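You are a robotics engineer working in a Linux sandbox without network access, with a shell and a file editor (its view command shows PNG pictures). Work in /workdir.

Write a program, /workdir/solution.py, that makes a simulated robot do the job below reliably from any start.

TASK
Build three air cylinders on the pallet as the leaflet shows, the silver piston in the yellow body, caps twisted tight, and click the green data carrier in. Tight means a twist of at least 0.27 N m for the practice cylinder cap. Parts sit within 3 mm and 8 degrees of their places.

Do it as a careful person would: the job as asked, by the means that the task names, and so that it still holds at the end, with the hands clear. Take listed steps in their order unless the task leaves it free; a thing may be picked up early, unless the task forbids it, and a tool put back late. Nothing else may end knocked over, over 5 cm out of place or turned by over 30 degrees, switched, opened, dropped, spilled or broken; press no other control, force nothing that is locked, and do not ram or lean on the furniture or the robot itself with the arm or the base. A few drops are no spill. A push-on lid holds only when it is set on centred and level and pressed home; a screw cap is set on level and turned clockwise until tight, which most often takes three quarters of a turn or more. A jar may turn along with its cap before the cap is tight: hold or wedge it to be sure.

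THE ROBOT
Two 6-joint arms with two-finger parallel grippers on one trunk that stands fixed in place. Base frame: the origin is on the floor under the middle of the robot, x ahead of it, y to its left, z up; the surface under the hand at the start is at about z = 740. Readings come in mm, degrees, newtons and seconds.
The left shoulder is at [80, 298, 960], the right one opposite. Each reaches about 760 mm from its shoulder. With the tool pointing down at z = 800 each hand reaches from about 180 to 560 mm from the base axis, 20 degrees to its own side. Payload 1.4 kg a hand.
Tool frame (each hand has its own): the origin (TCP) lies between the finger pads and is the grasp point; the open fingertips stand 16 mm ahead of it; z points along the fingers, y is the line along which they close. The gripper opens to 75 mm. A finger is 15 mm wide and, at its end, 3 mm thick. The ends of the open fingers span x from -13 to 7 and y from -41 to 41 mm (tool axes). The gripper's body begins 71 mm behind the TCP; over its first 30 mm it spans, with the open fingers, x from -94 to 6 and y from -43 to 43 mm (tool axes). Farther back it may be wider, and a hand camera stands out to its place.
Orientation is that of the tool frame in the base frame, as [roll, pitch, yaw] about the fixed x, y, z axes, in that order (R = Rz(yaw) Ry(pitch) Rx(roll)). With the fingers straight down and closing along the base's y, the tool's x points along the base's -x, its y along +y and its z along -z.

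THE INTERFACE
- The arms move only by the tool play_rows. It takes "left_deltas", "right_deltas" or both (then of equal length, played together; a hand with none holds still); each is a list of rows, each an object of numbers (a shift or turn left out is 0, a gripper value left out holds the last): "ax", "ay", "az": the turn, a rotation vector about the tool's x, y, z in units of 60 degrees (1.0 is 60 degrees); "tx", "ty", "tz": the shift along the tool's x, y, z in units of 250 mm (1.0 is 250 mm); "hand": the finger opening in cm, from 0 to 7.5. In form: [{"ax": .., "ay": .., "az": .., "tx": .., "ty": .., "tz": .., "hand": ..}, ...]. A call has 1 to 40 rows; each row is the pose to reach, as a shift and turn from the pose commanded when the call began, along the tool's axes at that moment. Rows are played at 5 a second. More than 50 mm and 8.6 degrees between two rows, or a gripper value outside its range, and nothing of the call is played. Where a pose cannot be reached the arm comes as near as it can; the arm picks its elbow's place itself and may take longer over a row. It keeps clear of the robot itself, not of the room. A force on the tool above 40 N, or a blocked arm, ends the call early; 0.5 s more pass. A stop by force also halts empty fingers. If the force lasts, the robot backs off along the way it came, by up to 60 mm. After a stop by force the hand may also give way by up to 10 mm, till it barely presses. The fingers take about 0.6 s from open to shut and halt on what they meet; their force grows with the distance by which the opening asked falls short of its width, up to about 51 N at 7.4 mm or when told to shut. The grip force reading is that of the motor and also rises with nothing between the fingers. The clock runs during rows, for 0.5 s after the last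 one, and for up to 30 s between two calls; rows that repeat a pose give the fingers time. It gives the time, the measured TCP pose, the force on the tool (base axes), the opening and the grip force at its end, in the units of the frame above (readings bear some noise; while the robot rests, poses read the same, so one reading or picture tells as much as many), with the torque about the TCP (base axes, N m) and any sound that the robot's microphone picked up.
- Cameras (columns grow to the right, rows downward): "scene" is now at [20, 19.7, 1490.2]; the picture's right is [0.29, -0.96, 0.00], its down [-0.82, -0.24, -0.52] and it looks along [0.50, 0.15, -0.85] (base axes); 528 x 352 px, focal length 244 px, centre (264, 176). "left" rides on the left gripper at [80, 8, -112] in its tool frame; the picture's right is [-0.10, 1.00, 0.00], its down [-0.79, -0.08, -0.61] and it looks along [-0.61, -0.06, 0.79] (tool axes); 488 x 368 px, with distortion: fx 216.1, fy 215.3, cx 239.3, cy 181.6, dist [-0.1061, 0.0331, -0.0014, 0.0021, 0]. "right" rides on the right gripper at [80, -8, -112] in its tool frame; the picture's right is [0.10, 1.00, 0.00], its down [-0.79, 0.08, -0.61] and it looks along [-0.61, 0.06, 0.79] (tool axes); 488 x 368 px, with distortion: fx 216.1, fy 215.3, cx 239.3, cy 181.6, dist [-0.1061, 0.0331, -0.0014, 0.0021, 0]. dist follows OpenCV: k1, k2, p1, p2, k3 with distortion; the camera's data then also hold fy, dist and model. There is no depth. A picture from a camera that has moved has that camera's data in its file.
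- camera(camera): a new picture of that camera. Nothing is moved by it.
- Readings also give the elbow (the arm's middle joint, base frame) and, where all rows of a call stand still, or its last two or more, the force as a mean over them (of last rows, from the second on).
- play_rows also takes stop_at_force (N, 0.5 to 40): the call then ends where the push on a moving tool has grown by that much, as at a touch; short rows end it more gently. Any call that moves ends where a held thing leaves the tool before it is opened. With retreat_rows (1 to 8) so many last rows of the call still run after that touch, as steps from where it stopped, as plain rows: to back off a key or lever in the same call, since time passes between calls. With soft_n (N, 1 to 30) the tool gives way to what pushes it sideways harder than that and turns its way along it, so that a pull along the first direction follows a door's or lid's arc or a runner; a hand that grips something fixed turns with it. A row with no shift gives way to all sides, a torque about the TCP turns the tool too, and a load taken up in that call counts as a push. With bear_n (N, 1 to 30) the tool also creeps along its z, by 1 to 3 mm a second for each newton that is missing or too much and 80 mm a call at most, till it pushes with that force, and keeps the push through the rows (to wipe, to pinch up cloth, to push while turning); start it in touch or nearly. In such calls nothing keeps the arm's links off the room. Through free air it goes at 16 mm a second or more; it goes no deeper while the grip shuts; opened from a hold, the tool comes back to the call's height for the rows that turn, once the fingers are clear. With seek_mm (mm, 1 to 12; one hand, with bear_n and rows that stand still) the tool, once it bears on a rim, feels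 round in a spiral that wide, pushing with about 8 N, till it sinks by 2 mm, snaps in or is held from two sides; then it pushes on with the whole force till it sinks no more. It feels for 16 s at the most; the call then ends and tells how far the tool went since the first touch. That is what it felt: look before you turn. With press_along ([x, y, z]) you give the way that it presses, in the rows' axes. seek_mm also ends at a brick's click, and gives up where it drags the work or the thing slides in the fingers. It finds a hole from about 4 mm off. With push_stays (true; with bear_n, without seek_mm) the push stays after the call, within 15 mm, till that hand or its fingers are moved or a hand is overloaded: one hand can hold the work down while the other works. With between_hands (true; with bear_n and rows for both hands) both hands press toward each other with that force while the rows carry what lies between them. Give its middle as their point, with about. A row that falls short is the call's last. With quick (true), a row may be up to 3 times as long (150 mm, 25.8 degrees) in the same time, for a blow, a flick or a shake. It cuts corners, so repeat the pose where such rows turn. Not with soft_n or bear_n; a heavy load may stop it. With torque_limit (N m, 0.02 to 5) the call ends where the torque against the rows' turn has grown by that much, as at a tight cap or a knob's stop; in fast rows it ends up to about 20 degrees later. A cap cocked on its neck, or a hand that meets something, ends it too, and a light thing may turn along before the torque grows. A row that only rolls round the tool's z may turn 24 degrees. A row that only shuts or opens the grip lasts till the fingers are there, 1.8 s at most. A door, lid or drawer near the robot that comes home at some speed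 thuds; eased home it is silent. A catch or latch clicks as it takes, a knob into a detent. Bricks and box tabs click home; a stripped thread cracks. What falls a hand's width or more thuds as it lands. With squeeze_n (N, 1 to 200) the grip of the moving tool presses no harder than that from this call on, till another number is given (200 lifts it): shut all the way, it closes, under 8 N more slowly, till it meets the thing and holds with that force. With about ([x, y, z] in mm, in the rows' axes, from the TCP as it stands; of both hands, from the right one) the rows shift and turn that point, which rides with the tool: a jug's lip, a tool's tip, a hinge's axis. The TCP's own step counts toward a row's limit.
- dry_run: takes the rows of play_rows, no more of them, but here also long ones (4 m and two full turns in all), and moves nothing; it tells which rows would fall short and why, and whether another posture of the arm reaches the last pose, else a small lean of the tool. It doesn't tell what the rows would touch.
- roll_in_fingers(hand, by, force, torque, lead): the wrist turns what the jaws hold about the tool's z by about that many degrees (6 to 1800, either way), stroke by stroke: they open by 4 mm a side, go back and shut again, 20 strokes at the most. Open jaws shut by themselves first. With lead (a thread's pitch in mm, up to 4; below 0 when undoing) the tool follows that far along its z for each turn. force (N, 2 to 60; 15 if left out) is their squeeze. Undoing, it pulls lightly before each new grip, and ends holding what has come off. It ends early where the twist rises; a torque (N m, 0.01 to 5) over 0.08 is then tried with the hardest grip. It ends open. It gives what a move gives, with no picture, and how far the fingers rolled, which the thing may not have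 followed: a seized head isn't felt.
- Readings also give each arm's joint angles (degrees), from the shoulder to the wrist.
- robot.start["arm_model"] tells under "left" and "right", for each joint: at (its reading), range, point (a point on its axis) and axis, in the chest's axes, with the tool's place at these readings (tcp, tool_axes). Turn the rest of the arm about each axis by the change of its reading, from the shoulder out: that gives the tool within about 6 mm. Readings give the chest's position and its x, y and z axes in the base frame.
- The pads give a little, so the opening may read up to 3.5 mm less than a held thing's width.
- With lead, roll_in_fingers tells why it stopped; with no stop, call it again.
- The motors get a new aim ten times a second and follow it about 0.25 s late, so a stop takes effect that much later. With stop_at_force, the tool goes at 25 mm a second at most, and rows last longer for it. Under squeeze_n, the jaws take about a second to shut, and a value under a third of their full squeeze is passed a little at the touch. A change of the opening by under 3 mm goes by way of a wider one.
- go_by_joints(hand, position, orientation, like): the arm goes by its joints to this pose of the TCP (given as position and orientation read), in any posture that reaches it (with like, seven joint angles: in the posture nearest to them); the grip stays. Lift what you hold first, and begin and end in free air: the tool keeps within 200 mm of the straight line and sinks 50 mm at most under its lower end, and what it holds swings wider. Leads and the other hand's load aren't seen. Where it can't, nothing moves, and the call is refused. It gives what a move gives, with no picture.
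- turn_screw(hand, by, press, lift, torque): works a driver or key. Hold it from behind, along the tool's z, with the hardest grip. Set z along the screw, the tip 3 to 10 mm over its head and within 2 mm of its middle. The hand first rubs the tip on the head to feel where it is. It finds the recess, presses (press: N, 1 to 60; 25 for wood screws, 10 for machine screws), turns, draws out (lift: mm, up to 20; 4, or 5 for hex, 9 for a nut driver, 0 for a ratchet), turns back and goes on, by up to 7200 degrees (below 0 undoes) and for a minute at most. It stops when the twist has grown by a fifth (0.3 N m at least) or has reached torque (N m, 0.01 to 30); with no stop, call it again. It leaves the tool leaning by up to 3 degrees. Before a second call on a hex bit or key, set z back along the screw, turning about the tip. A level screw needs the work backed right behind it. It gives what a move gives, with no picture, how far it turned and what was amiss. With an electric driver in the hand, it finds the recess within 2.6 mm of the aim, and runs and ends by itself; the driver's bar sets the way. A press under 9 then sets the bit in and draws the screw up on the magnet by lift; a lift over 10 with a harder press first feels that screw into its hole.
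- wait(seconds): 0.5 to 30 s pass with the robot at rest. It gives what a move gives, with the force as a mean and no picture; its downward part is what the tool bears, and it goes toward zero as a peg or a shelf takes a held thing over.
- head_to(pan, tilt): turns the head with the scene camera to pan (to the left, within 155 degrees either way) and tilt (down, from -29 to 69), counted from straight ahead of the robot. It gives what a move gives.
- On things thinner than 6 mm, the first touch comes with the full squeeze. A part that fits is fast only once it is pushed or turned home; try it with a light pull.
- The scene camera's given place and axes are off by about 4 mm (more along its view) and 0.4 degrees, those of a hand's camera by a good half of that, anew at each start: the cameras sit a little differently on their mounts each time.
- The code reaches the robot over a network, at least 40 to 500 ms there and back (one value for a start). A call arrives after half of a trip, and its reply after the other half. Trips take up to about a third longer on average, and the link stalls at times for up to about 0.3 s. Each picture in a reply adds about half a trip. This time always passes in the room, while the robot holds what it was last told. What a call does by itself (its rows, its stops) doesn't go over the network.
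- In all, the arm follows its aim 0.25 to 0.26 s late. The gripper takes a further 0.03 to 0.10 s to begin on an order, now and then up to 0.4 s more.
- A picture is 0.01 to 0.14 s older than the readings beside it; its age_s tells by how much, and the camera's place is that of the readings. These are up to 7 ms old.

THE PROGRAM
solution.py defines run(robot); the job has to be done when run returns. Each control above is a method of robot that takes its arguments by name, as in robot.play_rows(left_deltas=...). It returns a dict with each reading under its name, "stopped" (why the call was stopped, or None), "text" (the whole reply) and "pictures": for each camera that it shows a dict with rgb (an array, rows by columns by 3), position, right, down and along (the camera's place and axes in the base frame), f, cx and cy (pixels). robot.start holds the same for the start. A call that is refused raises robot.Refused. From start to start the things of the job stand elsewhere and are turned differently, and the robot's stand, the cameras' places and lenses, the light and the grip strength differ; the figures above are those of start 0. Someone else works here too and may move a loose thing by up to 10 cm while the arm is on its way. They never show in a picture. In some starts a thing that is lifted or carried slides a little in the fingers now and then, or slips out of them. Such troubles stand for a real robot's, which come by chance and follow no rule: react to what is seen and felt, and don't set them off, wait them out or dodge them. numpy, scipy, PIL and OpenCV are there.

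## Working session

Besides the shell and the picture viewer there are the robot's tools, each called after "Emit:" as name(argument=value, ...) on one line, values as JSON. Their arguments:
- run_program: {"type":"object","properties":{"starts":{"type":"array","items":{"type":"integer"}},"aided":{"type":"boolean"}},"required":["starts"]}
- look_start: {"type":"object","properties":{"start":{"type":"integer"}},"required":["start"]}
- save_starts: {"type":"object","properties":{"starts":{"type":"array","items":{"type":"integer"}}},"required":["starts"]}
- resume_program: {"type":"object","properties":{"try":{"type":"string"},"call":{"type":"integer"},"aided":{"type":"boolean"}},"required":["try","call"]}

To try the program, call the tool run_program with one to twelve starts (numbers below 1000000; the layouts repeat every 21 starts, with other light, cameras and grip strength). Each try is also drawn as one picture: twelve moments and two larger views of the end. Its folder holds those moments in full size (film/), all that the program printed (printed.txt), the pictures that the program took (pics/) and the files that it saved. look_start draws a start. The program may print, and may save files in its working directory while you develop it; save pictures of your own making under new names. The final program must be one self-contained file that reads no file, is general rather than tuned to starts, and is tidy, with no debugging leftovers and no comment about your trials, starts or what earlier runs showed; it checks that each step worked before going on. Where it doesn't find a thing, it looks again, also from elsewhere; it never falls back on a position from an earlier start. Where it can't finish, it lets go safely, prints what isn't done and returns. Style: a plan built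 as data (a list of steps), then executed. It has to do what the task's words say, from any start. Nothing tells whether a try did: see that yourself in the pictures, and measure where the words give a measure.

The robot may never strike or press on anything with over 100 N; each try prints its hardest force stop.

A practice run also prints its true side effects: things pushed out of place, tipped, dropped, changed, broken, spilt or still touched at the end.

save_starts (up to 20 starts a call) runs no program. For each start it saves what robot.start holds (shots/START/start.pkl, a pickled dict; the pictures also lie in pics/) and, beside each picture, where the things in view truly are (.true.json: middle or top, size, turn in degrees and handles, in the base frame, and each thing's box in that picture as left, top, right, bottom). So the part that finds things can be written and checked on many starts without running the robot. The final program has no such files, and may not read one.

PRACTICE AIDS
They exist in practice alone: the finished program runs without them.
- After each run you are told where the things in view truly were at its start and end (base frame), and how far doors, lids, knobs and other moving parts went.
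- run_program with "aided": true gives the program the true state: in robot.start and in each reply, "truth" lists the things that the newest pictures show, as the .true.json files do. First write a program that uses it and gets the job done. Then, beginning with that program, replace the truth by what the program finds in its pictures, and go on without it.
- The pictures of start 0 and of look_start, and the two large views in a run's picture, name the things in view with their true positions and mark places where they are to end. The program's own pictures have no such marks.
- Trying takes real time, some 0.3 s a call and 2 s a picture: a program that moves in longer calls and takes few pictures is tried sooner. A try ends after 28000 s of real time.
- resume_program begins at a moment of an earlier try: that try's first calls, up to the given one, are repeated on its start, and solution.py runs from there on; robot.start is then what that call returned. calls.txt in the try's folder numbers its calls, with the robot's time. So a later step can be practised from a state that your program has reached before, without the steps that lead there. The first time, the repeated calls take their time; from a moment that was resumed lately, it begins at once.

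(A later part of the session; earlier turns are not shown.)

```bash
cd /workdir; wc -l src/*.py dev/trace.py tools/*.py; cat src/a_base.py src/b_arm.py
```

```text
   124 src/a_base.py
   278 src/b_arm.py
   226 src/c_view.py
   267 src/d_things.py
   128 src/e_find.py
   217 src/f_world.py
   147 src/g_ways.py
   277 src/h_skills.py
   193 src/i_job.py
    59 dev/trace.py
    80 tools/ba.py
    30 tools/base.py
     6 tools/build.py
    20 tools/cam.py
    25 tools/drift.py
    37 tools/edge.py
    52 tools/gather.py
    20 tools/jl.py
    38 tools/kin.py
    11 tools/lay.py
    17 tools/lay2.py
    67 tools/off.py
    14 tools/plot.py
     7 tools/ps.py
    56 tools/rep.py
    14 tools/sheet.py
  2410 total
"""Builds three air cylinders on the pallet and clicks the data carrier in.

Lengths are in mm and angles in radians unless a name says otherwise. One Gaussian belief holds
the errors of both arms and of the cameras together with the pose of every thing; each picture
sharpens it by fitting the things' edges. The job itself is the list PLAN at the end of the file.
"""
from dataclasses import dataclass, field, replace

import cv2
import numpy as np
from scipy.spatial.transform import Rotation

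DEG = np.pi / 180
UP = np.array([0.0, 0.0, 1.0])
TABLE = 740.0


class Trouble(Exception):
    """A step did not work out."""


# ---------------------------------------------------------------- geometry

def rot(vector):
    return Rotation.from_rotvec(vector).as_matrix()


def turn_of(matrix):
    return Rotation.from_matrix(matrix).as_rotvec()


def norm(v):
    return np.sqrt(np.einsum("...i,...i", v, v))


def unit(v):
    v = np.asarray(v, float)
    return v / (norm(v)[..., None] + 1e-12)


def wrap(angle):
    return (angle + np.pi) % (2 * np.pi) - np.pi


def lean_of(axis):
    """The angle between an axis and the vertical."""
    return np.arccos(np.clip(axis[2], -1, 1))


def turn_between(a, b):
    """The shortest rotation that takes direction a to direction b."""
    cross = np.cross(a, b)
    return rot(unit(cross) * np.arctan2(norm(cross), a @ b))


def tool_axes(yaw, tilt):
    """Fingers down and closing across the heading yaw; tilt swings their tips along it."""
    return rot(UP * yaw) @ rot([0, -tilt, 0]) @ np.diag([-1.0, 1.0, -1.0])


def carried(twists, arm):
    """Twists (6 x n: shift, turn) taken about a point that lies arm away."""
    return np.vstack([twists[:3] + np.cross(twists[3:].T, arm).T, twists[3:]])


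def turned(axes, twists):
    return np.vstack([axes @ twists[:3], axes @ twists[3:]])


class Belief:
    """A Gaussian over named blocks of unknowns."""

    def __init__(self):
        self.mean, self.cov, self.place = np.zeros(0), np.zeros((0, 0)), {}

    def __getitem__(self, key):
        return self.mean[self.place[key]]

    def put(self, key, mean, sigma):
        """Starts a block afresh; sigma is a list of deviations or a covariance."""
        if key not in self.place:
            self.place[key] = slice(len(self.mean), len(self.mean) + len(mean))
            self.mean, self.cov = np.pad(self.mean, (0, len(mean))), np.pad(self.cov, (0, len(mean)))
        self.fade(key, 0.0, sigma)
        self.mean[self.place[key]] = mean

    def fade(self, key, keep, sigma):
        """Lets a block forget: keep is the share of it that stays."""
        at = self.place[key]
        self.mean[at] *= keep
        self.cov[at] *= keep
        self.cov[:, at] *= keep
        self.loosen(key, sigma, 1 - keep ** 2)

    def loosen(self, key, sigma, share=1.0):
        at, sigma = self.place[key], np.asarray(sigma, float)
        self.cov[at, at] += share * (sigma if sigma.ndim == 2 else np.diag(sigma ** 2))

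    def derive(self, key, mean, slopes):
        """Makes a block a linear function of what is believed now."""
        at, cross = self.place[key], slopes @ self.cov
        own = cross @ slopes.T
        self.cov[at], self.cov[:, at] = cross, cross.T
        self.cov[at, at] = own
        self.mean[at] = mean

    def slopes(self, parts):
        """One matrix over all unknowns from the matrices of single blocks."""
        matrix = np.zeros((len(next(iter(parts.values()))), len(self.mean)))
        for key, part in parts.items():
            matrix[:, self.place[key]] += part
        return matrix

    def spread(self, slopes):
        return slopes @ self.cov @ slopes.T

    def learn(self, slopes, miss, noise):
        """Takes in that slopes @ (truth - mean) was measured as miss, with covariance noise."""
        gain = self.cov @ slopes.T @ np.linalg.inv(self.spread(slopes) + noise)
        self.mean += gain @ miss
        self.cov -= gain @ slopes @ self.cov
        self.cov = (self.cov + self.cov.T) / 2


# ---------------------------------------------------------------- the arms

JOINTS = [0, 1, 3, 4, 5, 6]
MIDDLE = np.array([0, 40, 80, 60, 90, 0]) * DEG
FRICTION = np.array([[0.40, 1.55, 0.60, 1.15, 1.0, 0.85], [0.40, 1.85, 1.20, 1.15, 1.0, 0.85]]) * DEG
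STIFFNESS = np.array([80, 80, 80, 10, 10, 10]) * 1000.0
PLAY = 0.12 * DEG
LEAD = 9 * DEG
WIND_UP = np.array([4, 12, 6, 4, 4, 6])
# How the true joint angles differ from their readings: offset, scale, sag and wind-up.
JOINT_ERROR = np.array([[0, 0, 0, 0, 0, 0], [0, 0, 0, 0, 0, 0], [0, 0, 0, 0.4, 0.2, 0],
                        [-0.14, -0.04, -0.02, -0.03, -0.11, -0.06]])
JOINT_DOUBT = np.array([[1.5, 1.2, 1.5, 1.8, 1.8, 2.0], [1.4, 1.2, 0.8, 0.7, 0.6, 0.3], [0, 0.1, 0.1, 0.4, 0.3, 0],
                        [0.03] * 6])
# Errors of the build: the mounting's shift and lean, link lengths, skew of the axes.
BUILD_DOUBT = np.r_[6, 6, 3, 0.9 * DEG, 0.9 * DEG, [2.5] * 3, [1.5] * 3, [0.2 * DEG] * 10]
WOBBLE = np.r_[np.array([0.05, 0.06, 0.08, 0.08, 0.08, 0.08]) * DEG, 0.6, 0.6, 0.6]
MOUNT_DOUBT = np.r_[2.3, 2.0, 2.3, [0.25 * DEG] * 3]


class Arm:
    """One arm: its kinematics, what is believed of its errors, and moves that allow for friction."""

    def __init__(self, robot, belief, name):
        self.robot, self.belief, self.name = robot, belief, name
        self.side = 1 if name == "left" else -1
        model, chest = robot.start["arm_model"][name], np.array(robot.start["chest position"])
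        self.zero = np.array(model["at"])[JOINTS] * DEG
        self.limits = np.array(model["range"])[JOINTS] * DEG
        self.points, self.axes = np.array(model["point"])[JOINTS] + chest, unit(np.array(model["axis"])[JOINTS])
        self.tool = np.array(model["tcp"]) + chest, rot(turn_of(np.array(model["tool_axes"]).T))
        belief.put((name, "joints"), JOINT_ERROR.ravel(), JOINT_DOUBT.ravel())
        for key, doubt in (("build", BUILD_DOUBT), ("wobble", WOBBLE), ("mount", MOUNT_DOUBT)):
            belief.put((name, key), 0 * doubt, doubt)
        self.q, self.slack, self.lag = self.zero, np.zeros(6), FRICTION.copy()
        self.take(robot.start)
        self.aim, self.held, self.adrift, self.parked = self.q, None, False, False
        place, axes = self.chain(self.q)[:2]
        eye, sight = camera_pose(robot.start["pictures"][name])
        self.mount = axes.T @ (eye - place), axes.T @ sight

    # -- kinematics

    def chain(self, q):
        """The tool's place and axes, and each joint's point and axis, at joint angles q."""
        turns = rot(self.axes * (q - self.zero)[:, None])
        axes, shift, points, directions = np.eye(3), np.zeros(3), [], []
        for point, axis, turn in zip(self.points, self.axes, turns):
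            points.append(axes @ point + shift)
            directions.append(axes @ axis)
            axes, shift = axes @ turn, shift + axes @ (point - turn @ point)
        return axes @ self.tool[0] + shift, axes @ self.tool[1], np.array(points), np.array(directions)

    def jacobian(self, q):
        place, axes, points, directions = self.chain(q)
        return place, axes, np.vstack([np.cross(directions, place - points).T, directions.T])

    def solve(self, place, axes, seed=None):
        """Joint angles for a pose of the model's tool, and whether they reach it."""
        q = self.facing(place) if seed is None else seed
        weight = np.r_[1, 1, 1, 200, 200, 200]
        for _ in range(14):
            at, now, slopes = self.jacobian(q)
            miss, slopes = np.r_[place - at, turn_of(axes @ now.T)] * weight, slopes * weight[:, None]
            if norm(miss) < 0.02:
                break
            step = np.linalg.solve(slopes.T @ slopes + 9 * np.eye(6), slopes.T @ miss)
            q = np.clip(q + step * min(1, 0.4 / abs(step).max()), *self.limits.T)
        return q, norm(miss) < 0.5

    def heading(self, place):
        """The direction from the shoulder to a place."""
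        return np.arctan2(*(place[:2] - self.points[0, :2])[::-1])

    def strain(self, q):
        """How awkward readings are: 0 with a well bent elbow, endless near the ends of the joints' ranges."""
        if q[2] < 34 * DEG or (abs(q[:, None] - self.limits) < 5 * DEG).any():
            return np.inf
        return max(62 * DEG - q[2], 0) / (8 * DEG)

    def facing(self, place):
        return MIDDLE + np.r_[self.heading(place) * self.axes[0, 2], np.zeros(5)]

    def true_pose(self, q=None, with_slopes=False):
        """Where the tool is believed truly to be at readings q, and how that hangs on the belief."""
        here = q is None
        q = self.q if here else q
        place, _, points, directions = self.chain(q)
        masses = [1.2, 0.9, 0.4, 0.4, 0.8]
        centres = [points[1:3].mean(0), points[2:4].mean(0), points[3], points[4], 0.6 * points[5] + 0.4 * place]
        borne = np.array([[1, 1, 1, 1, 1]] * 2 + [[0, 1, 1, 1, 1], [0, 0, 0, 1, 1]] + [[0, 0, 0, 0, 1]] * 2) * masses
        weight = (np.cross(borne @ centres - borne.sum(1)[:, None] * points, -9.81e-3 * UP) * directions).sum(1)
        causes = np.array([np.ones(6), q - MIDDLE, weight, here * np.clip((self.aim - q) / DEG, -WIND_UP, WIND_UP)]) * DEG
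        wobble, joints = self.belief[self.name, "wobble"], self.belief[self.name, "joints"].reshape(4, 6)
        error = (causes * joints).sum(0) + wobble[:6]
        error[0] -= here * PLAY * self.slack[0]
        place, axes, points, directions = self.chain(q + error)
        shifts = np.vstack([np.eye(3), unit(np.diff(points, axis=0)[1:4]), directions[4],
                            np.cross(directions[4], directions[3]), np.cross(directions[4], directions[5])])
        across = unit(np.cross(directions[1:], np.diff(points, axis=0)))
        skews = np.vstack([np.eye(3)[:2], across, np.cross(across, directions[1:])])
        pivots = np.vstack([points[[0, 0]], points[1:], points[1:]])
        shifts, skews = np.hstack([shifts, 0 * shifts]), np.hstack([np.cross(skews, place - pivots), skews])
        build = np.vstack([shifts[:3], skews[:2], shifts[3:], skews[2:]]).T
        twist = build @ self.belief[self.name, "build"]
        pose = place + twist[:3] + wobble[6:], rot(twist[3:]) @ axes
        if not with_slopes:
            return pose
        moves = np.vstack([np.cross(directions, place - points).T, directions.T])
        return pose + (self.belief.slopes({(self.name, "joints"): np.hstack([moves * cause for cause in causes]),
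                                           (self.name, "build"): build,
                                           (self.name, "wobble"): np.hstack([moves, np.eye(6, 3)])}),)

    def joints_for(self, place, axes, seed=None):
        """The readings at which the tool truly has this pose, and whether the arm reaches it."""
        q = self.solve(place, axes, seed)[0] if seed is None else seed
        for _ in range(3):
            (true_place, true_axes), (model_place, model_axes) = self.true_pose(q), self.chain(q)[:2]
            q, reached = self.solve(place - true_place + model_place, axes @ true_axes.T @ model_axes, q)
        return q, reached

    # -- readings

    def moved_to(self, q):
        step = q - self.q
        self.slack = np.clip(self.slack + step / PLAY, -1, 1)
        self.belief.fade((self.name, "wobble"), np.exp(-np.sqrt(norm(step) / 2)), WOBBLE)
        self.q = q

    def take(self, reply):
        axes = Rotation.from_euler("xyz", reply[self.name + "_orientation"], degrees=True).as_matrix()
        seed = np.array(reply[self.name + "_joint angles"])[JOINTS] * DEG
        self.moved_to(self.solve(np.array(reply[self.name + "_position"]), axes, seed)[0])
        self.width = reply[self.name + "_gripper_width"]
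        self.moment = np.array(reply[self.name + "_moment"])

    def take_camera(self, picture):
        """Follows an arm that has crept on between its last reading and a picture."""
        (eye, sight), (place, axes) = camera_pose(picture), self.chain(self.q)[:2]
        if norm(place + axes @ self.mount[0] - eye) > 0.7:
            axes = sight @ self.mount[1].T
            self.moved_to(self.solve(eye - axes @ self.mount[0], axes, self.q)[0])

    # -- moving

    def rows(self, aims):
        """The commanded joint angles aims with their poses, filled in so that no step is too long."""
        poses = [self.chain(self.aim)[:2] + (self.aim,)]
        for aim in aims:
            count, longest = 0, 1.0
            while longest >= 1:
                count = int(count * longest) + 1
                steps = [self.chain(q)[:2] + (q,) for q in np.linspace(poses[-1][2], aim, count + 1)]
                longest = max(max(norm(b[0] - a[0]) / 48, norm(turn_of(b[1] @ a[1].T)) / (8.3 * DEG))
                              for a, b in zip(steps, steps[1:]))
            poses += steps[1:]
        return poses[1:]

    def play(self, aims, opening=None, **options):
        """Commands a series of joint angles."""
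        poses = self.rows([np.clip(aim, *self.limits.T) for aim in aims])
        self.parked = False
        for first in range(0, len(poses), 40):
            origin, frame = self.chain(self.aim)[:2]
            rows = [dict(zip(("tx", "ty", "tz", "ax", "ay", "az"),
                             np.r_[frame.T @ (place - origin) / 250, turn_of(frame.T @ axes) / (60 * DEG)].tolist()))
                    for place, axes, _ in poses[first:first + 40]]
            if opening is not None:
                rows = [dict(row, hand=float(opening) / 10) for row in rows]
            reply = self.robot.play_rows(**{self.name + "_deltas": rows}, **options)
            self.aim = poses[first:first + 40][-1][2]
            self.take(reply)
            if reply["stopped"]:
                self.aim, self.adrift = self.q, True
                raise Trouble(f"the {self.name} arm {reply['stopped']}")
        return reply

    def pulling(self, direction):
        """How far the command must lead each joint to move it in the given direction, or to rest it."""
        return (self.lag[0] - self.lag[1]) / 2 + direction * self.lag.mean(0)

    def follow(self, path, opening=None, load=None, extra=0.0, **options):
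        """Moves through a series of readings, leading each joint by its friction (and by extra) and pressing
        with load, a force and a torque. Moves through free air teach the friction."""
        turning, way, aims = self.q, np.zeros(6), []
        for last, q in zip([self.q] + path, path):
            before, way = way, np.where(abs(q - last) > 1e-5, np.sign(q - last), way)
            turning = np.where(way == before, turning, last)
            bearing = 0 if load is None else load @ self.jacobian(q)[2] / STIFFNESS
            aims.append(q + self.pulling(way) + way * extra + bearing)
        reply = self.play(aims + aims[-1:], opening, **options)
        if load is None:
            moved = way * (self.q - turning) > 0.1 * DEG
            for row, sign in enumerate((1, -1)):
                seen = np.clip(sign * (self.aim - self.q), FRICTION[row] * 0.3, FRICTION[row] * 1.7 + 0.2 * DEG)
                self.lag[row] += 0.25 * (moved & (way == sign)) * (seen - self.lag[row])
        return reply

    def line(self, place, axes, step=30.0):
        """Readings along the straight way from the tool's true pose to another."""
        origin, frame = self.true_pose(self.q)
        turn = turn_of(axes @ frame.T)
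        count = int(max(norm(place - origin) / step, norm(turn) / (6 * DEG))) + 1
        path = [self.q]
        for share in np.arange(1, count + 1) / count:
            path.append(self.joints_for(origin + (place - origin) * share, rot(turn * share) @ frame, path[-1])[0])
        return path[1:]

    def go(self, place, axes, opening=None, step=30.0):
        return self.follow(self.line(place, axes, step), opening)

    def swing(self, goal, opening=None):
        """Goes to readings by the joints, but does not let the tool sag on the way."""
        heights, path = (self.chain(self.q)[0][2], self.chain(goal)[0][2]), []
        for share in np.linspace(0, 1, int(abs(goal - self.q).max() / (15 * DEG)) + 2)[1:-1]:
            q = self.q + (goal - self.q) * share
            place, axes = self.chain(q)[:2]
            path.append(self.solve(np.r_[place[:2], max(place[2], np.interp(share, (0, 1), heights))], axes, q)[0])
        return self.follow(path + [goal], opening)

    def shift(self, by, step=10.0):
        place, axes = self.true_pose(self.q)
        return self.go(place + by, axes, step=step)

    def press(self, point, force):
        """Bears down with a point of the tool."""
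        slopes = carried(self.jacobian(self.q)[2], self.chain(self.q)[1] @ point)
        lead = np.clip(self.pulling(np.sign(-slopes[2])) * (abs(slopes[2]) > 30) - force * slopes[2] / STIFFNESS, -LEAD, LEAD)
        return self.play([self.q + lead] * 3)

    def fine_step(self, point, by, joints):
        """The step of some joints that shifts a point of the tool. The elbow sticks and slips most, so it rests."""
        slopes = carried(self.jacobian(self.q)[2], self.chain(self.q)[1] @ point)[:3]
        step = np.zeros(6)
        step[[1, 3, 4]] = np.linalg.solve(slopes[:, [1, 3, 4]], by)
        return step * (abs(step) > 0.06 * DEG) * np.isin(np.arange(6), joints)

    def dip(self, point):
        """The step of the shoulder alone that lowers a point of the tool by 1 mm, and the point's shift."""
        slope = carried(self.jacobian(self.q)[2], self.chain(self.q)[1] @ point)[:3, 1]
        return -np.eye(6)[1] / slope[2], -slope / slope[2]

    def sink(self, point, depth, pace=3.0, **options):
        """Lowers a point of the tool by a short way, slowly, along the shoulder's arc."""
        step, count = self.dip(point)[0] * depth, int(abs(depth) / pace) + 1
        return self.follow([self.q + step * share for share in np.arange(1, count + 1) / count], **options)

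    def at(self, point):
        place, axes = self.true_pose()
        return place + axes @ point

    def trim(self, point, target, above=0.0, across=0.5, height=1.5):
        """Brings a point of the tool to where sinking by above takes it to a target close by.
        Returns how far it would then miss it sideways, and how far it is above."""
        extra = np.zeros(6)
        for attempt in range(16):
            slant, miss, ease = self.dip(point)[1], target - self.at(point), 1 + attempt / 15
            aside = miss + slant * miss[2]
            if attempt < 10 and abs(miss[2] + above) > height * ease:
                step = self.fine_step(point, miss - slant * above, (1, 3, 4))
            elif attempt < 15 and norm(aside) > across * ease:
                step = self.fine_step(point, aside, (3, 4))
            else:
                return norm(aside), -miss[2]
            before = self.q
            self.follow([self.q + step], extra=extra)
            extra = (extra + 0.15 * DEG) * (step != 0) * (abs(self.q - before) < 0.05 * DEG)

    def jump(self, q):
        """Goes by the joints, which also makes the command known."""
        place, axes = self.chain(q)[:2]
        angles = Rotation.from_matrix(axes).as_euler("xyz", degrees=True)
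        self.take(self.robot.go_by_joints(hand=self.name, position=place.tolist(), orientation=angles.tolist()))
        self.aim, self.adrift = q, False

    def grip(self, opening, squeeze=200):
        """Sets the fingers and gives them time."""
        return self.play([self.aim] * 2, opening, squeeze_n=squeeze)
```

```bash
cd /workdir; cat src/c_view.py src/d_things.py
```

```text
# ---------------------------------------------------------------- pictures

GREY = np.ones(3) / 3
EITHER = np.zeros(3)
FIT_DOUBT = np.r_[0.25, 0.25, 0.5, [0.2 * DEG] * 3]
# A finger as x, thickness and z in the tool's axes.
FINGER = np.array([(6, 0, 17), (-6, 0, 17), (6, 3, 17), (-6, 3, 17), (9, 4, -5), (-20, 4, -5), (11, 15, -40),
                   (-45, 15, -40), (12, 0, -66), (-62, 0, -62), (12, 22, -64), (-62, 22, -62)], float)


def camera_pose(picture):
    return np.array(picture["position"], float), rot(turn_of(np.array([picture[k] for k in ("right", "down", "along")]).T))


def sample(image, pixels):
    """The image's values at pixel places of any shape."""
    flat = pixels.reshape(-1, 2).astype(np.float32)
    flat = np.pad(flat, ((0, -len(flat) % 512), (0, 0))).reshape(-1, 512, 2)
    values = cv2.remap(image, flat, None, cv2.INTER_LINEAR, borderMode=cv2.BORDER_REPLICATE)
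    return values.reshape((-1,) + image.shape[2:])[:pixels.size // 2].reshape(pixels.shape[:-1] + image.shape[2:])


class View:
    """A picture with its camera, which is the scene's or rides on an arm."""

    def __init__(self, picture, belief, arm=None):
        self.rgb, self.belief, self.arm = np.asarray(picture["rgb"]), belief, arm
        self.given = camera_pose(picture)
        self.focal = np.array([picture["f"], picture.get("fy", picture["f"])])
        self.centre, self.dist = np.array([picture["cx"], picture["cy"]]), np.array(picture.get("dist", np.zeros(5)))
        self.hidden = np.ones(self.rgb.shape[:2], np.float32)
        self.hidden[3:-3, 3:-3] = 0
        if arm:
            self.hide_gripper()
        image = cv2.GaussianBlur(self.rgb.astype(np.float32), (0, 0), 0.7)
        self.image = image / np.float32(self.table_colour(image))
        self.slopes = {}

    def table_colour(self, image):
        """The commonest pale grey of the picture, which stands for white."""
        pixels = image[self.hidden == 0][::7]
        pixels = pixels[(pixels.min(1) > 0.7 * pixels.max(1)) & (pixels.mean(1) > 45)]
        return np.median(pixels, axis=0) if len(pixels) > 50 else np.full(3, 128.0)

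    def hide_gripper(self):
        mask = np.zeros(self.hidden.shape, np.uint8)
        eye, sight, _ = self.pose(self.arm)
        for side in (1, -1):
            pixels = self.pixels((FINGER * [1, side, 1] + [0, side * self.arm.width / 2, 0] - eye) @ sight)
            cv2.fillConvexPoly(mask, cv2.convexHull(np.int32(pixels.round())), 1)
        cv2.fillConvexPoly(mask, np.int32([(88, 240), (402, 240), (350, 368), (135, 368)]), 1)
        self.hidden = np.maximum(self.hidden, cv2.dilate(mask, np.ones((7, 7), np.uint8)))

    def pose(self, holder=None):
        """The camera's place, axes and their slopes: in the base frame, or in that of its own tool."""
        if self.arm is None:
            error = self.belief["scene"]
            return self.given[0] + error[:3], rot(error[3:]) @ self.given[1], self.belief.slopes({"scene": np.eye(6)})
        error, slopes = self.belief[self.arm.name, "mount"], self.belief.slopes({(self.arm.name, "mount"): np.eye(6)})
        eye, sight = self.arm.mount[0] + error[:3], rot(error[3:]) @ self.arm.mount[1]
        if holder is self.arm:
            return eye, sight, slopes
        place, axes, tool_slopes = self.arm.true_pose(with_slopes=True)
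        return place + axes @ eye, axes @ sight, carried(tool_slopes, axes @ eye) + turned(axes, slopes)

    def pixels(self, points):
        """Where points given in the camera's axes fall in the picture."""
        depth = np.maximum(points[..., 2], 1)
        x, y = np.clip(points[..., 0] / depth, -2, 2), np.clip(points[..., 1] / depth, -2, 2)
        k1, k2, p1, p2, k3 = self.dist.tolist()
        r2 = x * x + y * y
        scale = 1 + r2 * (k1 + r2 * (k2 + r2 * k3))
        return self.centre + self.focal * np.stack([x * scale + 2 * p1 * x * y + p2 * (r2 + 2 * x * x),
                                                    y * scale + p1 * (r2 + 2 * y * y) + 2 * p2 * x * y], -1)

    def project(self, points):
        eye, sight, _ = self.pose()
        return self.pixels((np.asarray(points, float) - eye) @ sight)

    def ray(self, pixel):
        """The direction in which a pixel looks."""
        point = np.r_[(pixel - self.centre) / self.focal, 1]
        for _ in range(8):
            point[:2] += (pixel - self.pixels(point)) / self.focal
        return self.pose()[1] @ unit(point)

    def relative(self, thing):
        """A thing's place and axes in the camera's axes, and their slopes."""
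        own = thing.holder is not None and thing.holder is self.arm
        eye, sight, camera_slopes = self.pose(thing.holder if own else None)
        place, axes, slopes = thing.local_pose() if own else thing.pose(with_slopes=True)
        return (place - eye) @ sight, sight.T @ axes, turned(sight.T, slopes - carried(camera_slopes, place - eye))

    def gradient(self, blur):
        if blur not in self.slopes:
            image = cv2.GaussianBlur(self.image, (0, 0), blur)
            self.slopes[blur] = [cv2.Sobel(image, -1, *order) * (blur + 0.7) / 8 for order in ((1, 0), (0, 1))]
        return self.slopes[blur]


@dataclass
class Edges:
    """Points on a thing's edges, in its own axes. The picture's value along colour rises toward side."""
    points: np.ndarray
    tangents: np.ndarray
    sides: np.ndarray
    colours: np.ndarray

    @staticmethod
    def join(parts):
        return Edges(*(np.vstack([getattr(part, key) for part in parts]) for key in Edges.__annotations__))

    def __getitem__(self, which):
        return Edges(*(getattr(self, key)[which] for key in Edges.__annotations__))

    def in_picture(self, view, place, axes):
        """The points' pixels, and the edges' directions and normals there."""
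        pixels, ahead, aside = (view.pixels((self.points + 0.3 * way) @ axes.T + place)
                                for way in (0, self.tangents, self.sides))
        along = unit(ahead - pixels)
        normals = along[:, ::-1] * [-1, 1]
        return pixels, along, normals * np.where(((aside - pixels) * normals).sum(1) < 0, -1, 1)[:, None]


def ring(centre, radius, count, outward, colour):
    angles = np.arange(count) * 2 * np.pi / count
    out = np.c_[np.cos(angles), np.sin(angles), 0 * angles]
    return Edges(centre + radius * out, np.cross(UP, out), outward * out, np.tile(colour, (count, 1)))


def stroke(a, b, count, side, colour):
    a, b = np.array(a, float), np.array(b, float)
    return Edges(a + (b - a) * ((np.arange(count) + 0.5) / count)[:, None],
                 *(np.tile(v, (count, 1)) for v in (unit(b - a), unit(side), colour)))


def strength(change, colours):
    """How strongly a change of colour speaks for an edge of the expected kind."""
    return np.where(colours.any(-1), (change * colours).sum(-1), norm(change) / np.sqrt(3))


def find_edges(view, edges, place, axes, reach):
    """For each point the nearest clear edge across it: its pixel, the normal and a weight."""
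    pixels, along, normals = edges.in_picture(view, place, axes)
    steps = np.arange(-reach - 1, reach + 1.01, 0.5)
    grid = (pixels[:, None, None] + steps[:, None, None] * normals[:, None, None]
            + np.array([-1, 0, 1])[:, None] * along[:, None, None])
    values = sample(view.image, grid).mean(2)
    rise, steps = strength(values[:, 2:] - values[:, :-2], edges.colours[:, None]), steps[2:-2]
    before, here, after = rise[:, :-2], rise[:, 1:-1], rise[:, 2:]
    merit = (here >= before) * (here > after) * np.sqrt(np.maximum(here, 0)) * np.exp(-0.8 * (steps / reach) ** 2)
    best = np.arange(len(pixels)), merit.argmax(1)
    offset = steps[best[1]] + 0.25 * (before - after)[best] / np.minimum((before - 2 * here + after)[best], -1e-6)
    found = pixels + normals * np.where(merit[best] > 0, offset, 0)[:, None]
    return found, normals, np.clip((here[best] - 0.005) / 0.025, 0, 1) * (merit[best] > 0)


def scatter(view, edges, place, axes, spread, count):
    """A few promising twists of a thing, picked from many that its spread allows."""
    edges = edges[::max(1, len(edges.points) // 60)]
    pixels, along, normals = (v.astype(np.float32) for v in edges.in_picture(view, place, axes))
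    values, vectors = np.linalg.eigh(spread)
    root, arms = vectors * np.sqrt(np.maximum(values, 0)), edges.points @ axes.T
    _, sizes, ways = np.linalg.svd(pixel_slopes(view, arms, place).reshape(-1, 6) @ root / np.sqrt(len(pixels)), False)
    if sizes[0] < 0.8:
        return [np.zeros(6)]
    random, colours = np.random.default_rng(0), edges.colours.astype(np.float32)

    def best_of(draws, blur, count):
        twists = draws @ ways @ root.T
        spots = view.pixels(np.float32(arms @ rot(twists[:, 3:]).transpose(0, 2, 1) + place + twists[:, None, :3]))
        dx, dy = (sample(image, spots) for image in view.gradient(blur))
        across = strength(dx * normals[:, :1] + dy * normals[:, 1:], colours)
        lengthwise = norm(dx * along[:, :1] + dy * along[:, 1:]) / np.sqrt(3)
        merit = ((across - lengthwise) / (abs(across) + lengthwise + 0.02) * (1 - sample(view.hidden, spots))).mean(1)
        merit -= 0.002 * (draws ** 2).sum(1)
        picks = []
        for _ in range(count):
            picks.append(draws[merit.argmax()])
            merit[norm((draws - picks[-1]) * sizes) < 3.5] = -9
        return np.array(picks)

    number = int(np.clip(np.prod(np.maximum(sizes * 3.5, 1)), 150, 6000))
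    picks = best_of(np.r_[[np.zeros(6)], random.uniform(-3.5, 3.5, (number, 6)) * np.clip(sizes / 1.5, 0, 1) ** 2],
                    1.8 if number > 1500 else 1.0, 3 * count)
    nearby = picks[:, None] + random.normal(size=(min(number // 8, 120), 6)) * np.minimum(1.5 / (sizes + 1e-9), 1)
    return best_of(np.r_[picks, nearby.reshape(-1, 6)], 1.0, count) @ ways @ root.T


def pixel_slopes(view, arms, place):
    """How the pixels of points (arms from place, in the camera's axes) move with a twist about place."""
    base = view.pixels(arms + place)
    by_shift = np.stack([view.pixels(arms + place + 0.01 * step) - base for step in np.eye(3)], -1) / 0.01
    return np.concatenate([by_shift, np.cross(arms[:, None], by_shift)], -1)


@dataclass
class Match:
    """A thing fitted to a picture: the twist from where it was believed, and how good the fit is."""
    twist: np.ndarray
    information: np.ndarray
    pull: np.ndarray
    quality: float
    count: int
    surprise: float


def refine(view, edges, place, axes, spread, twist, reaches=(4, 3, 2, 2)):
    """Fits the edges to the picture, starting from a twist and held by the spread."""
    prior = np.linalg.inv(spread + np.diag([1e-4] * 3 + [1e-9] * 3))
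    for reach in reaches:
        now = place + twist[:3], rot(twist[3:]) @ axes
        found, normals, weights = find_edges(view, edges, *now, reach)
        seen = sample(view.hidden, found) < 0.1
        arms = edges.points @ now[1].T
        slopes = np.einsum("ni,nij->nj", normals, pixel_slopes(view, arms, now[0]))
        target = ((found - view.pixels(arms + now[0])) * normals).sum(1) + slopes @ twist
        for _ in range(4):
            miss = target - slopes @ twist
            trust = seen * weights / (1 + (miss / (0.3 * reach)) ** 2) / (0.5 + seen.sum() / 200)
            information, pull = slopes.T @ (slopes * trust[:, None]), slopes.T @ (trust * target)
            twist = np.linalg.solve(information + prior, pull)
    agreement = weights * np.exp(-0.5 * ((target - slopes @ twist) / 0.8) ** 2)
    return Match(twist, information, pull, agreement[seen].sum() / (seen.sum() + 3), seen.sum(), twist @ prior @ twist)


# ---------------------------------------------------------------- the things

@dataclass
class Plate:
    """A flat carrier with round pockets (x, y, radius) and pegs (x, y); its origin lies on the table."""
    half: tuple
    top: float
    pockets: list
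    lip: float
    colour: np.ndarray = field(default_factory=lambda: EITHER)
    base: tuple = None
    label: tuple = None
    pegs: tuple = ()

    def edges(self, eye):
        parts = [ring(np.array([x, y, self.lip]), r, int(10 + 1.1 * r), 1, GREY) for x, y, r in self.pockets]
        for out in np.array([(1.0, 0, 0), (-1, 0, 0), (0, 1, 0), (0, -1, 0)]):
            def side(half, height, toward, colour):
                middle, run = out * (*half, 0) + height * UP, np.cross(UP, out) * (half[0] - 11, half[1] - 11, 0)
                return stroke(middle - run, middle + run, int(norm(run) / 4), toward, colour)
            facing = eye @ out > abs(out[:2]) @ self.half + 15
            parts.append(side(self.half, self.top, -out, GREY if facing else self.colour))
            if facing and self.base:
                parts += [side(self.base, 3, -UP, GREY)]
        if self.label:
            x0, x1, y0, y1 = self.label
            corners = np.array([(x0, y0, self.top), (x1, y0, self.top), (x1, y1, self.top), (x0, y1, self.top)])
            for a, b in zip(corners, np.roll(corners, -1, 0)):
                gap = 1.5 * unit(b - a)
                parts.append(stroke(a + gap, b - gap, int(norm(b - a) / 4) + 1, np.cross(UP, b - a), GREY))
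        return Edges.join(parts)

    def gap(self, points):
        """About how far points lie outside the shape."""
        z = points[..., 2]
        gaps = [np.maximum((abs(points[..., :2]) - self.half).max(-1), z - self.top)]
        return np.min(gaps + [np.maximum(norm(points[..., :2] - peg) - PEG_RADIUS, z - PEG_TOP) for peg in self.pegs], axis=0)

    @property
    def hull(self):
        return np.array([np.r_[np.multiply(half, (x, y)), z] for x in (-1, 1) for y in (-1, 1)
                         for half, z in ((self.base or self.half, 0), (self.half, self.top))])


@dataclass
class Leaflet:
    """A folded card that stands on its foot line and leans back toward its y axis."""
    half: float = 210.0
    back: float = 134.0
    depth: float = 195.0
    top: float = 265.0
    lip: float = 0.0

    def edges(self, eye):
        corners = np.array([(-self.half, 0, 0), (self.half, 0, 0), (self.half, self.back, self.top), (-self.half, self.back, self.top)])
        return Edges.join([stroke(a, b, 50, corners.mean(0) - (a + b) / 2, GREY)
                           for a, b in zip(corners, np.roll(corners, -1, 0))])

    def gap(self, points):
        x, y, z = np.moveaxis(points, -1, 0)
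        face = (z * self.back - y * self.top) / np.hypot(self.back, self.top)
        return np.max([abs(x) - self.half, face, y - self.depth, z - self.top], axis=0)

    @property
    def hull(self):
        return np.array([(x, y, z) for x in (-self.half, self.half) for y, z in ((0, 0), (self.depth, 0), (self.back, self.top))])


@dataclass
class Round:
    """A part about its z axis. It fills tubes (inner radius, outer radius, foot, top); it shows the outlines of
    drums (radius, foot, top, colour) and marks (radius, height, outward, colour). The fingers take it where it
    is width across, with their tips at the height hold."""
    tubes: list
    drums: list
    marks: list
    width: float
    hold: float

    def edges(self, eye):
        parts = [ring(z * UP, r, int(12 + 1.3 * r), outward, colour) for r, z, outward, colour in self.marks]
        toward = unit(eye * [1, 1, 0])
        for r, foot, top, colour in self.drums:
            for z, sign in ((top, -1), (foot, 1))[:1 if foot is None else 2]:
                rim = ring(z * UP, r, int(14 + 1.5 * r), -1, colour)
                parts.append(rim[(eye[2] - z) * sign * ((rim.points - eye) * rim.sides).sum(1) > 0])
            foot = top / 2 if foot is None else foot
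            near = r / max(norm(eye[:2]), r + 1)
            if top - foot > 6 and norm(eye[:2]) > 0.3 * abs(eye[2] - top) + r:
                for sign in (1, -1):
                    out = toward * near + sign * np.cross(UP, toward) * np.sqrt(1 - near ** 2)
                    parts.append(stroke(r * out + (foot + 1) * UP, r * out + (top - 1) * UP, int((top - foot) / 3), -out, colour))
        edges = Edges.join(parts)
        rays = edges.points[:, None] + unit(eye - edges.points)[:, None] * np.arange(2.0, 60, 1.5)[:, None]
        return edges[(self.gap(rays) > -0.6).all(1)]

    def gap(self, points):
        r, z = norm(points[..., :2]), points[..., 2]
        return np.min([np.max([(inner or -99) - r, r - outer, foot - z, z - top], axis=0)
                       for inner, outer, foot, top in self.tubes], axis=0)

    @property
    def radius(self):
        return max(tube[1] for tube in self.tubes)

    @property
    def top(self):
        return max(tube[3] for tube in self.tubes)

    @property
    def hull(self):
        return np.vstack([ring(z * UP, outer, 12, 1, GREY).points for _, outer, *heights in self.tubes for z in heights])


class Fingers:
    """The outline of a hand's fingers, which shows how its camera sits."""

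    def __init__(self, arm):
        self.holder, self.shape = arm, self

    def local_pose(self):
        return np.zeros(3), np.eye(3), np.zeros((6, len(self.holder.belief.mean)))

    def edges(self, eye):
        lines = [((-7.4, 0, 13), (-41.1, 0, -37), 14, (-1, 0, 0.6)), ((7, 2.7, 12), (8, 3.7, 2), 4, (0, 1, 0)),
                 ((9, 4.2, -10), (10, 13.05, -36), 10, (0, 1, 0)), ((10, 16, -42), (11, 20.7, -58), 8, (0, 1, 0)),
                 ((4.5, 0.5, 17.6), (4.5, 2.5, 17.6), 2, (0.3, 0, 1))]
        gap = np.array([0, self.holder.width / 2, 0])
        return Edges.join([stroke((a + gap) * flip, (b + gap) * flip, count, side * flip, GREY)
                           for a, b, count, side in lines for flip in np.array([(1, 1, 1), (1, -1, 1)])])


class Thing:
    """A thing and its believed pose: in the base frame, or in that of the tool that holds it."""

    def __init__(self, belief, name):
        self.belief, self.name = belief, name
        self.holder, self.seat, self.axes, self.known = None, None, np.eye(3), False
        self.sightings, self.shine, self.coils, self.handled = 0.0, 0.0, 0.0, False
        belief.put(self, np.zeros(6), np.zeros(6))

    @property
    def shape(self):
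        return SHAPES[self.name]

    def put(self, place, axes, sigma):
        self.axes, self.known = axes, True
        self.belief.put(self, np.r_[place, 0, 0, 0], sigma)

    def local_pose(self):
        values = self.belief[self]
        return values[:3].copy(), rot(values[3:]) @ self.axes, self.belief.slopes({self: np.eye(6)})

    def pose(self, with_slopes=False):
        if self.holder is None and not with_slopes:
            values = self.belief[self]
            return values[:3].copy(), rot(values[3:]) @ self.axes
        place, axes, slopes = self.local_pose()
        if self.holder:
            origin, frame, tool_slopes = self.holder.true_pose(with_slopes=True)
            slopes = turned(frame, slopes) + carried(tool_slopes, frame @ place)
            place, axes = origin + frame @ place, frame @ axes
        return (place, axes, slopes) if with_slopes else (place, axes)

    def hand_to(self, holder):
        """From now on the thing rides with this arm's tool, or stays in the room if that is None."""
        place, axes, slopes = self.pose(with_slopes=True)
        if holder:
            origin, frame, tool_slopes = holder.true_pose(with_slopes=True)
            slopes = turned(frame.T, slopes - carried(tool_slopes, place - origin))
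            place, axes = (place - origin) @ frame, frame.T @ axes
        if self.holder:
            self.holder.held = None
        if holder:
            holder.held, self.seat, self.handled = self, None, True
        self.holder, self.axes = holder, axes
        self.belief.derive(self, np.r_[place, 0, 0, 0], slopes)

    def middle(self):
        place, axes = self.pose()
        return place + axes[:, 2] * self.shape.top / 2

    def gap(self, points):
        place, axes = self.pose()
        return self.shape.gap((points - place) @ axes)


def body(colour, bore):
    return Round([(20, 24, 0, 30), (bore, 14.3, 0, 27), (0, 24, 0, 4)], [(23.8, 1.3, 30.2, colour)],
                 [(20.3, 30.2, 1, GREY), (14.3, 27, -1, GREY), (bore, 27, 1, GREY)], 47, 14)


def piston(colour, radius, foot, marks):
    return Round([(0, radius, 0, 4), (0, 4.5, 4, 27)], [(radius, foot, 4, colour), (4.4, None, 26, colour)], marks, 8.3, 15)


def cylinder(colour):
    """A body with its cap on."""
    return Round([(0, 24, 0, 35)], [(23.8, 1.3, 30.2, colour), (23.5, 31.5, 35.2, BLUE)], [(5.5, 35.3, 1, EITHER)], 47, 20)


RED, YELLOW, BLUE, GREEN = np.array([(1, -0.5, -0.5), (0.5, 0.5, -1), (-0.7, -0.2, 0.9), (-0.6, 1, -0.4)])
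PEG_RADIUS, PEG_TOP = 14.0, 26.0
SHAPES = {
    "leaflet": Leaflet(),
    "pallet": Plate((106.6, 55.8), 27.4, [(x, 14.3, 25.45) for x in (-75, 0, 75)] + [(0, -38.3, 6.5)], 26.3,
                    base=(109.8, 59.6), label=(27.35, 74.15, -47.3, -33.4)),
    "piston board": Plate((100.1, 80.1), 13.9, [(x, y, r) for x in (-76, 0, 76) for y, r in ((-50, 12.6), (0, 11.3))]
                          + [(0, 50, 6.7)], 13.5, GREY),
    "shell board": Plate((110, 79.9), 14.3, [(x, -42, 25.55) for x in (-76, 0, 76)], 13.7, pegs=[(x, 42) for x in (-76, 0, 76)]),
    "red body": body(RED, 12), "yellow body": body(YELLOW, 11), "white body": body(EITHER, 12),
    "red cylinder": cylinder(RED), "yellow cylinder": cylinder(YELLOW), "white cylinder": cylinder(EITHER),
    "black piston": piston(-GREY, 11, 0, []), "silver piston": piston(EITHER, 10, 3, [(2.35, 27.5, 1, GREY)]),
    "spring": Round([(0, 10, 0, 20)], [(9.8, 0, 19.7, EITHER)], [], 19, 11),
    "cap": Round([(5.5, 24, 8, 12), (15, 19.5, 0, 8)], [(23.5, 8.5, 12.2, BLUE)], [(5.5, 12.3, 1, EITHER)], 47, 5),
    "carrier": Round([(0, 9.5, 5.5, 20), (0, 6, 0, 5.5)], [(9.5, 5.4, 19.2, GREEN)],
                     [(6.3, 20, -1, GREY), (4.4, 20, 1, GREY)], 19, 12),
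}


def visible_edges(view, thing, place, axes, others):
    """The thing's edges that nothing hides from the camera."""
    edges = thing.shape.edges(-place @ axes)
    if isinstance(thing, Fingers):
        return edges
    eye, sight, _ = view.pose()
    points = (edges.points @ axes.T + place) @ sight.T + eye
    rays = points[:, None] + unit(eye - points)[:, None] * np.r_[3:30:3.0, 30:130:6.0][:, None]
    clear = np.ones(len(points), bool)
    for other in others:
        if other is not thing and other.known:
            clear &= (other.gap(rays) > (1.5 if isinstance(other.shape, Round) else 0.0)).all(1)
    return edges[clear]


def match(view, thing, others=()):
    """The best fit of a thing to the picture near where it is believed; None if too little shows."""
    place, axes, slopes = view.relative(thing)
    if place[2] < 20:
        return None
    spread = view.belief.spread(slopes)
    edges = visible_edges(view, thing, place, axes, others)
    if len(edges.points) < 12:
        return None
    fits = [refine(view, edges, place, axes, spread, twist) for twist in scatter(view, edges, place, axes, spread, 4)]
    best = max(fits, key=lambda fit: fit.quality * np.sqrt(fit.count) * (1 - 0.003 * fit.surprise))
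    edges = visible_edges(view, thing, place + best.twist[:3], rot(best.twist[3:]) @ axes, others)
    if len(edges.points) < 12:
        return None
    best = refine(view, edges, place, axes, spread, best.twist, (2.5, 2))
    return best if best.count >= 12 else None


def adopt(view, thing, fit):
    """Takes a fit into the belief."""
    belief, (place, axes, slopes) = view.belief, view.relative(thing)
    before, soften = belief.mean.copy(), np.linalg.inv(np.eye(6) + fit.information * FIT_DOUBT ** 2)
    information, pull = soften @ fit.information, soften @ fit.pull
    for _ in range(3 if norm(fit.twist[3:]) > DEG else 1):
        now, turn, slopes = view.relative(thing)
        linear = np.r_[now - place, turn_of(turn @ axes.T)] - slopes @ (belief.mean - before)
        blend = belief.cov @ slopes.T @ np.linalg.inv(np.eye(6) + information @ belief.spread(slopes))
        belief.mean = before + blend @ (pull - information @ linear)
    belief.cov -= blend @ information @ slopes @ belief.cov
    belief.cov = (belief.cov + belief.cov.T) / 2
```

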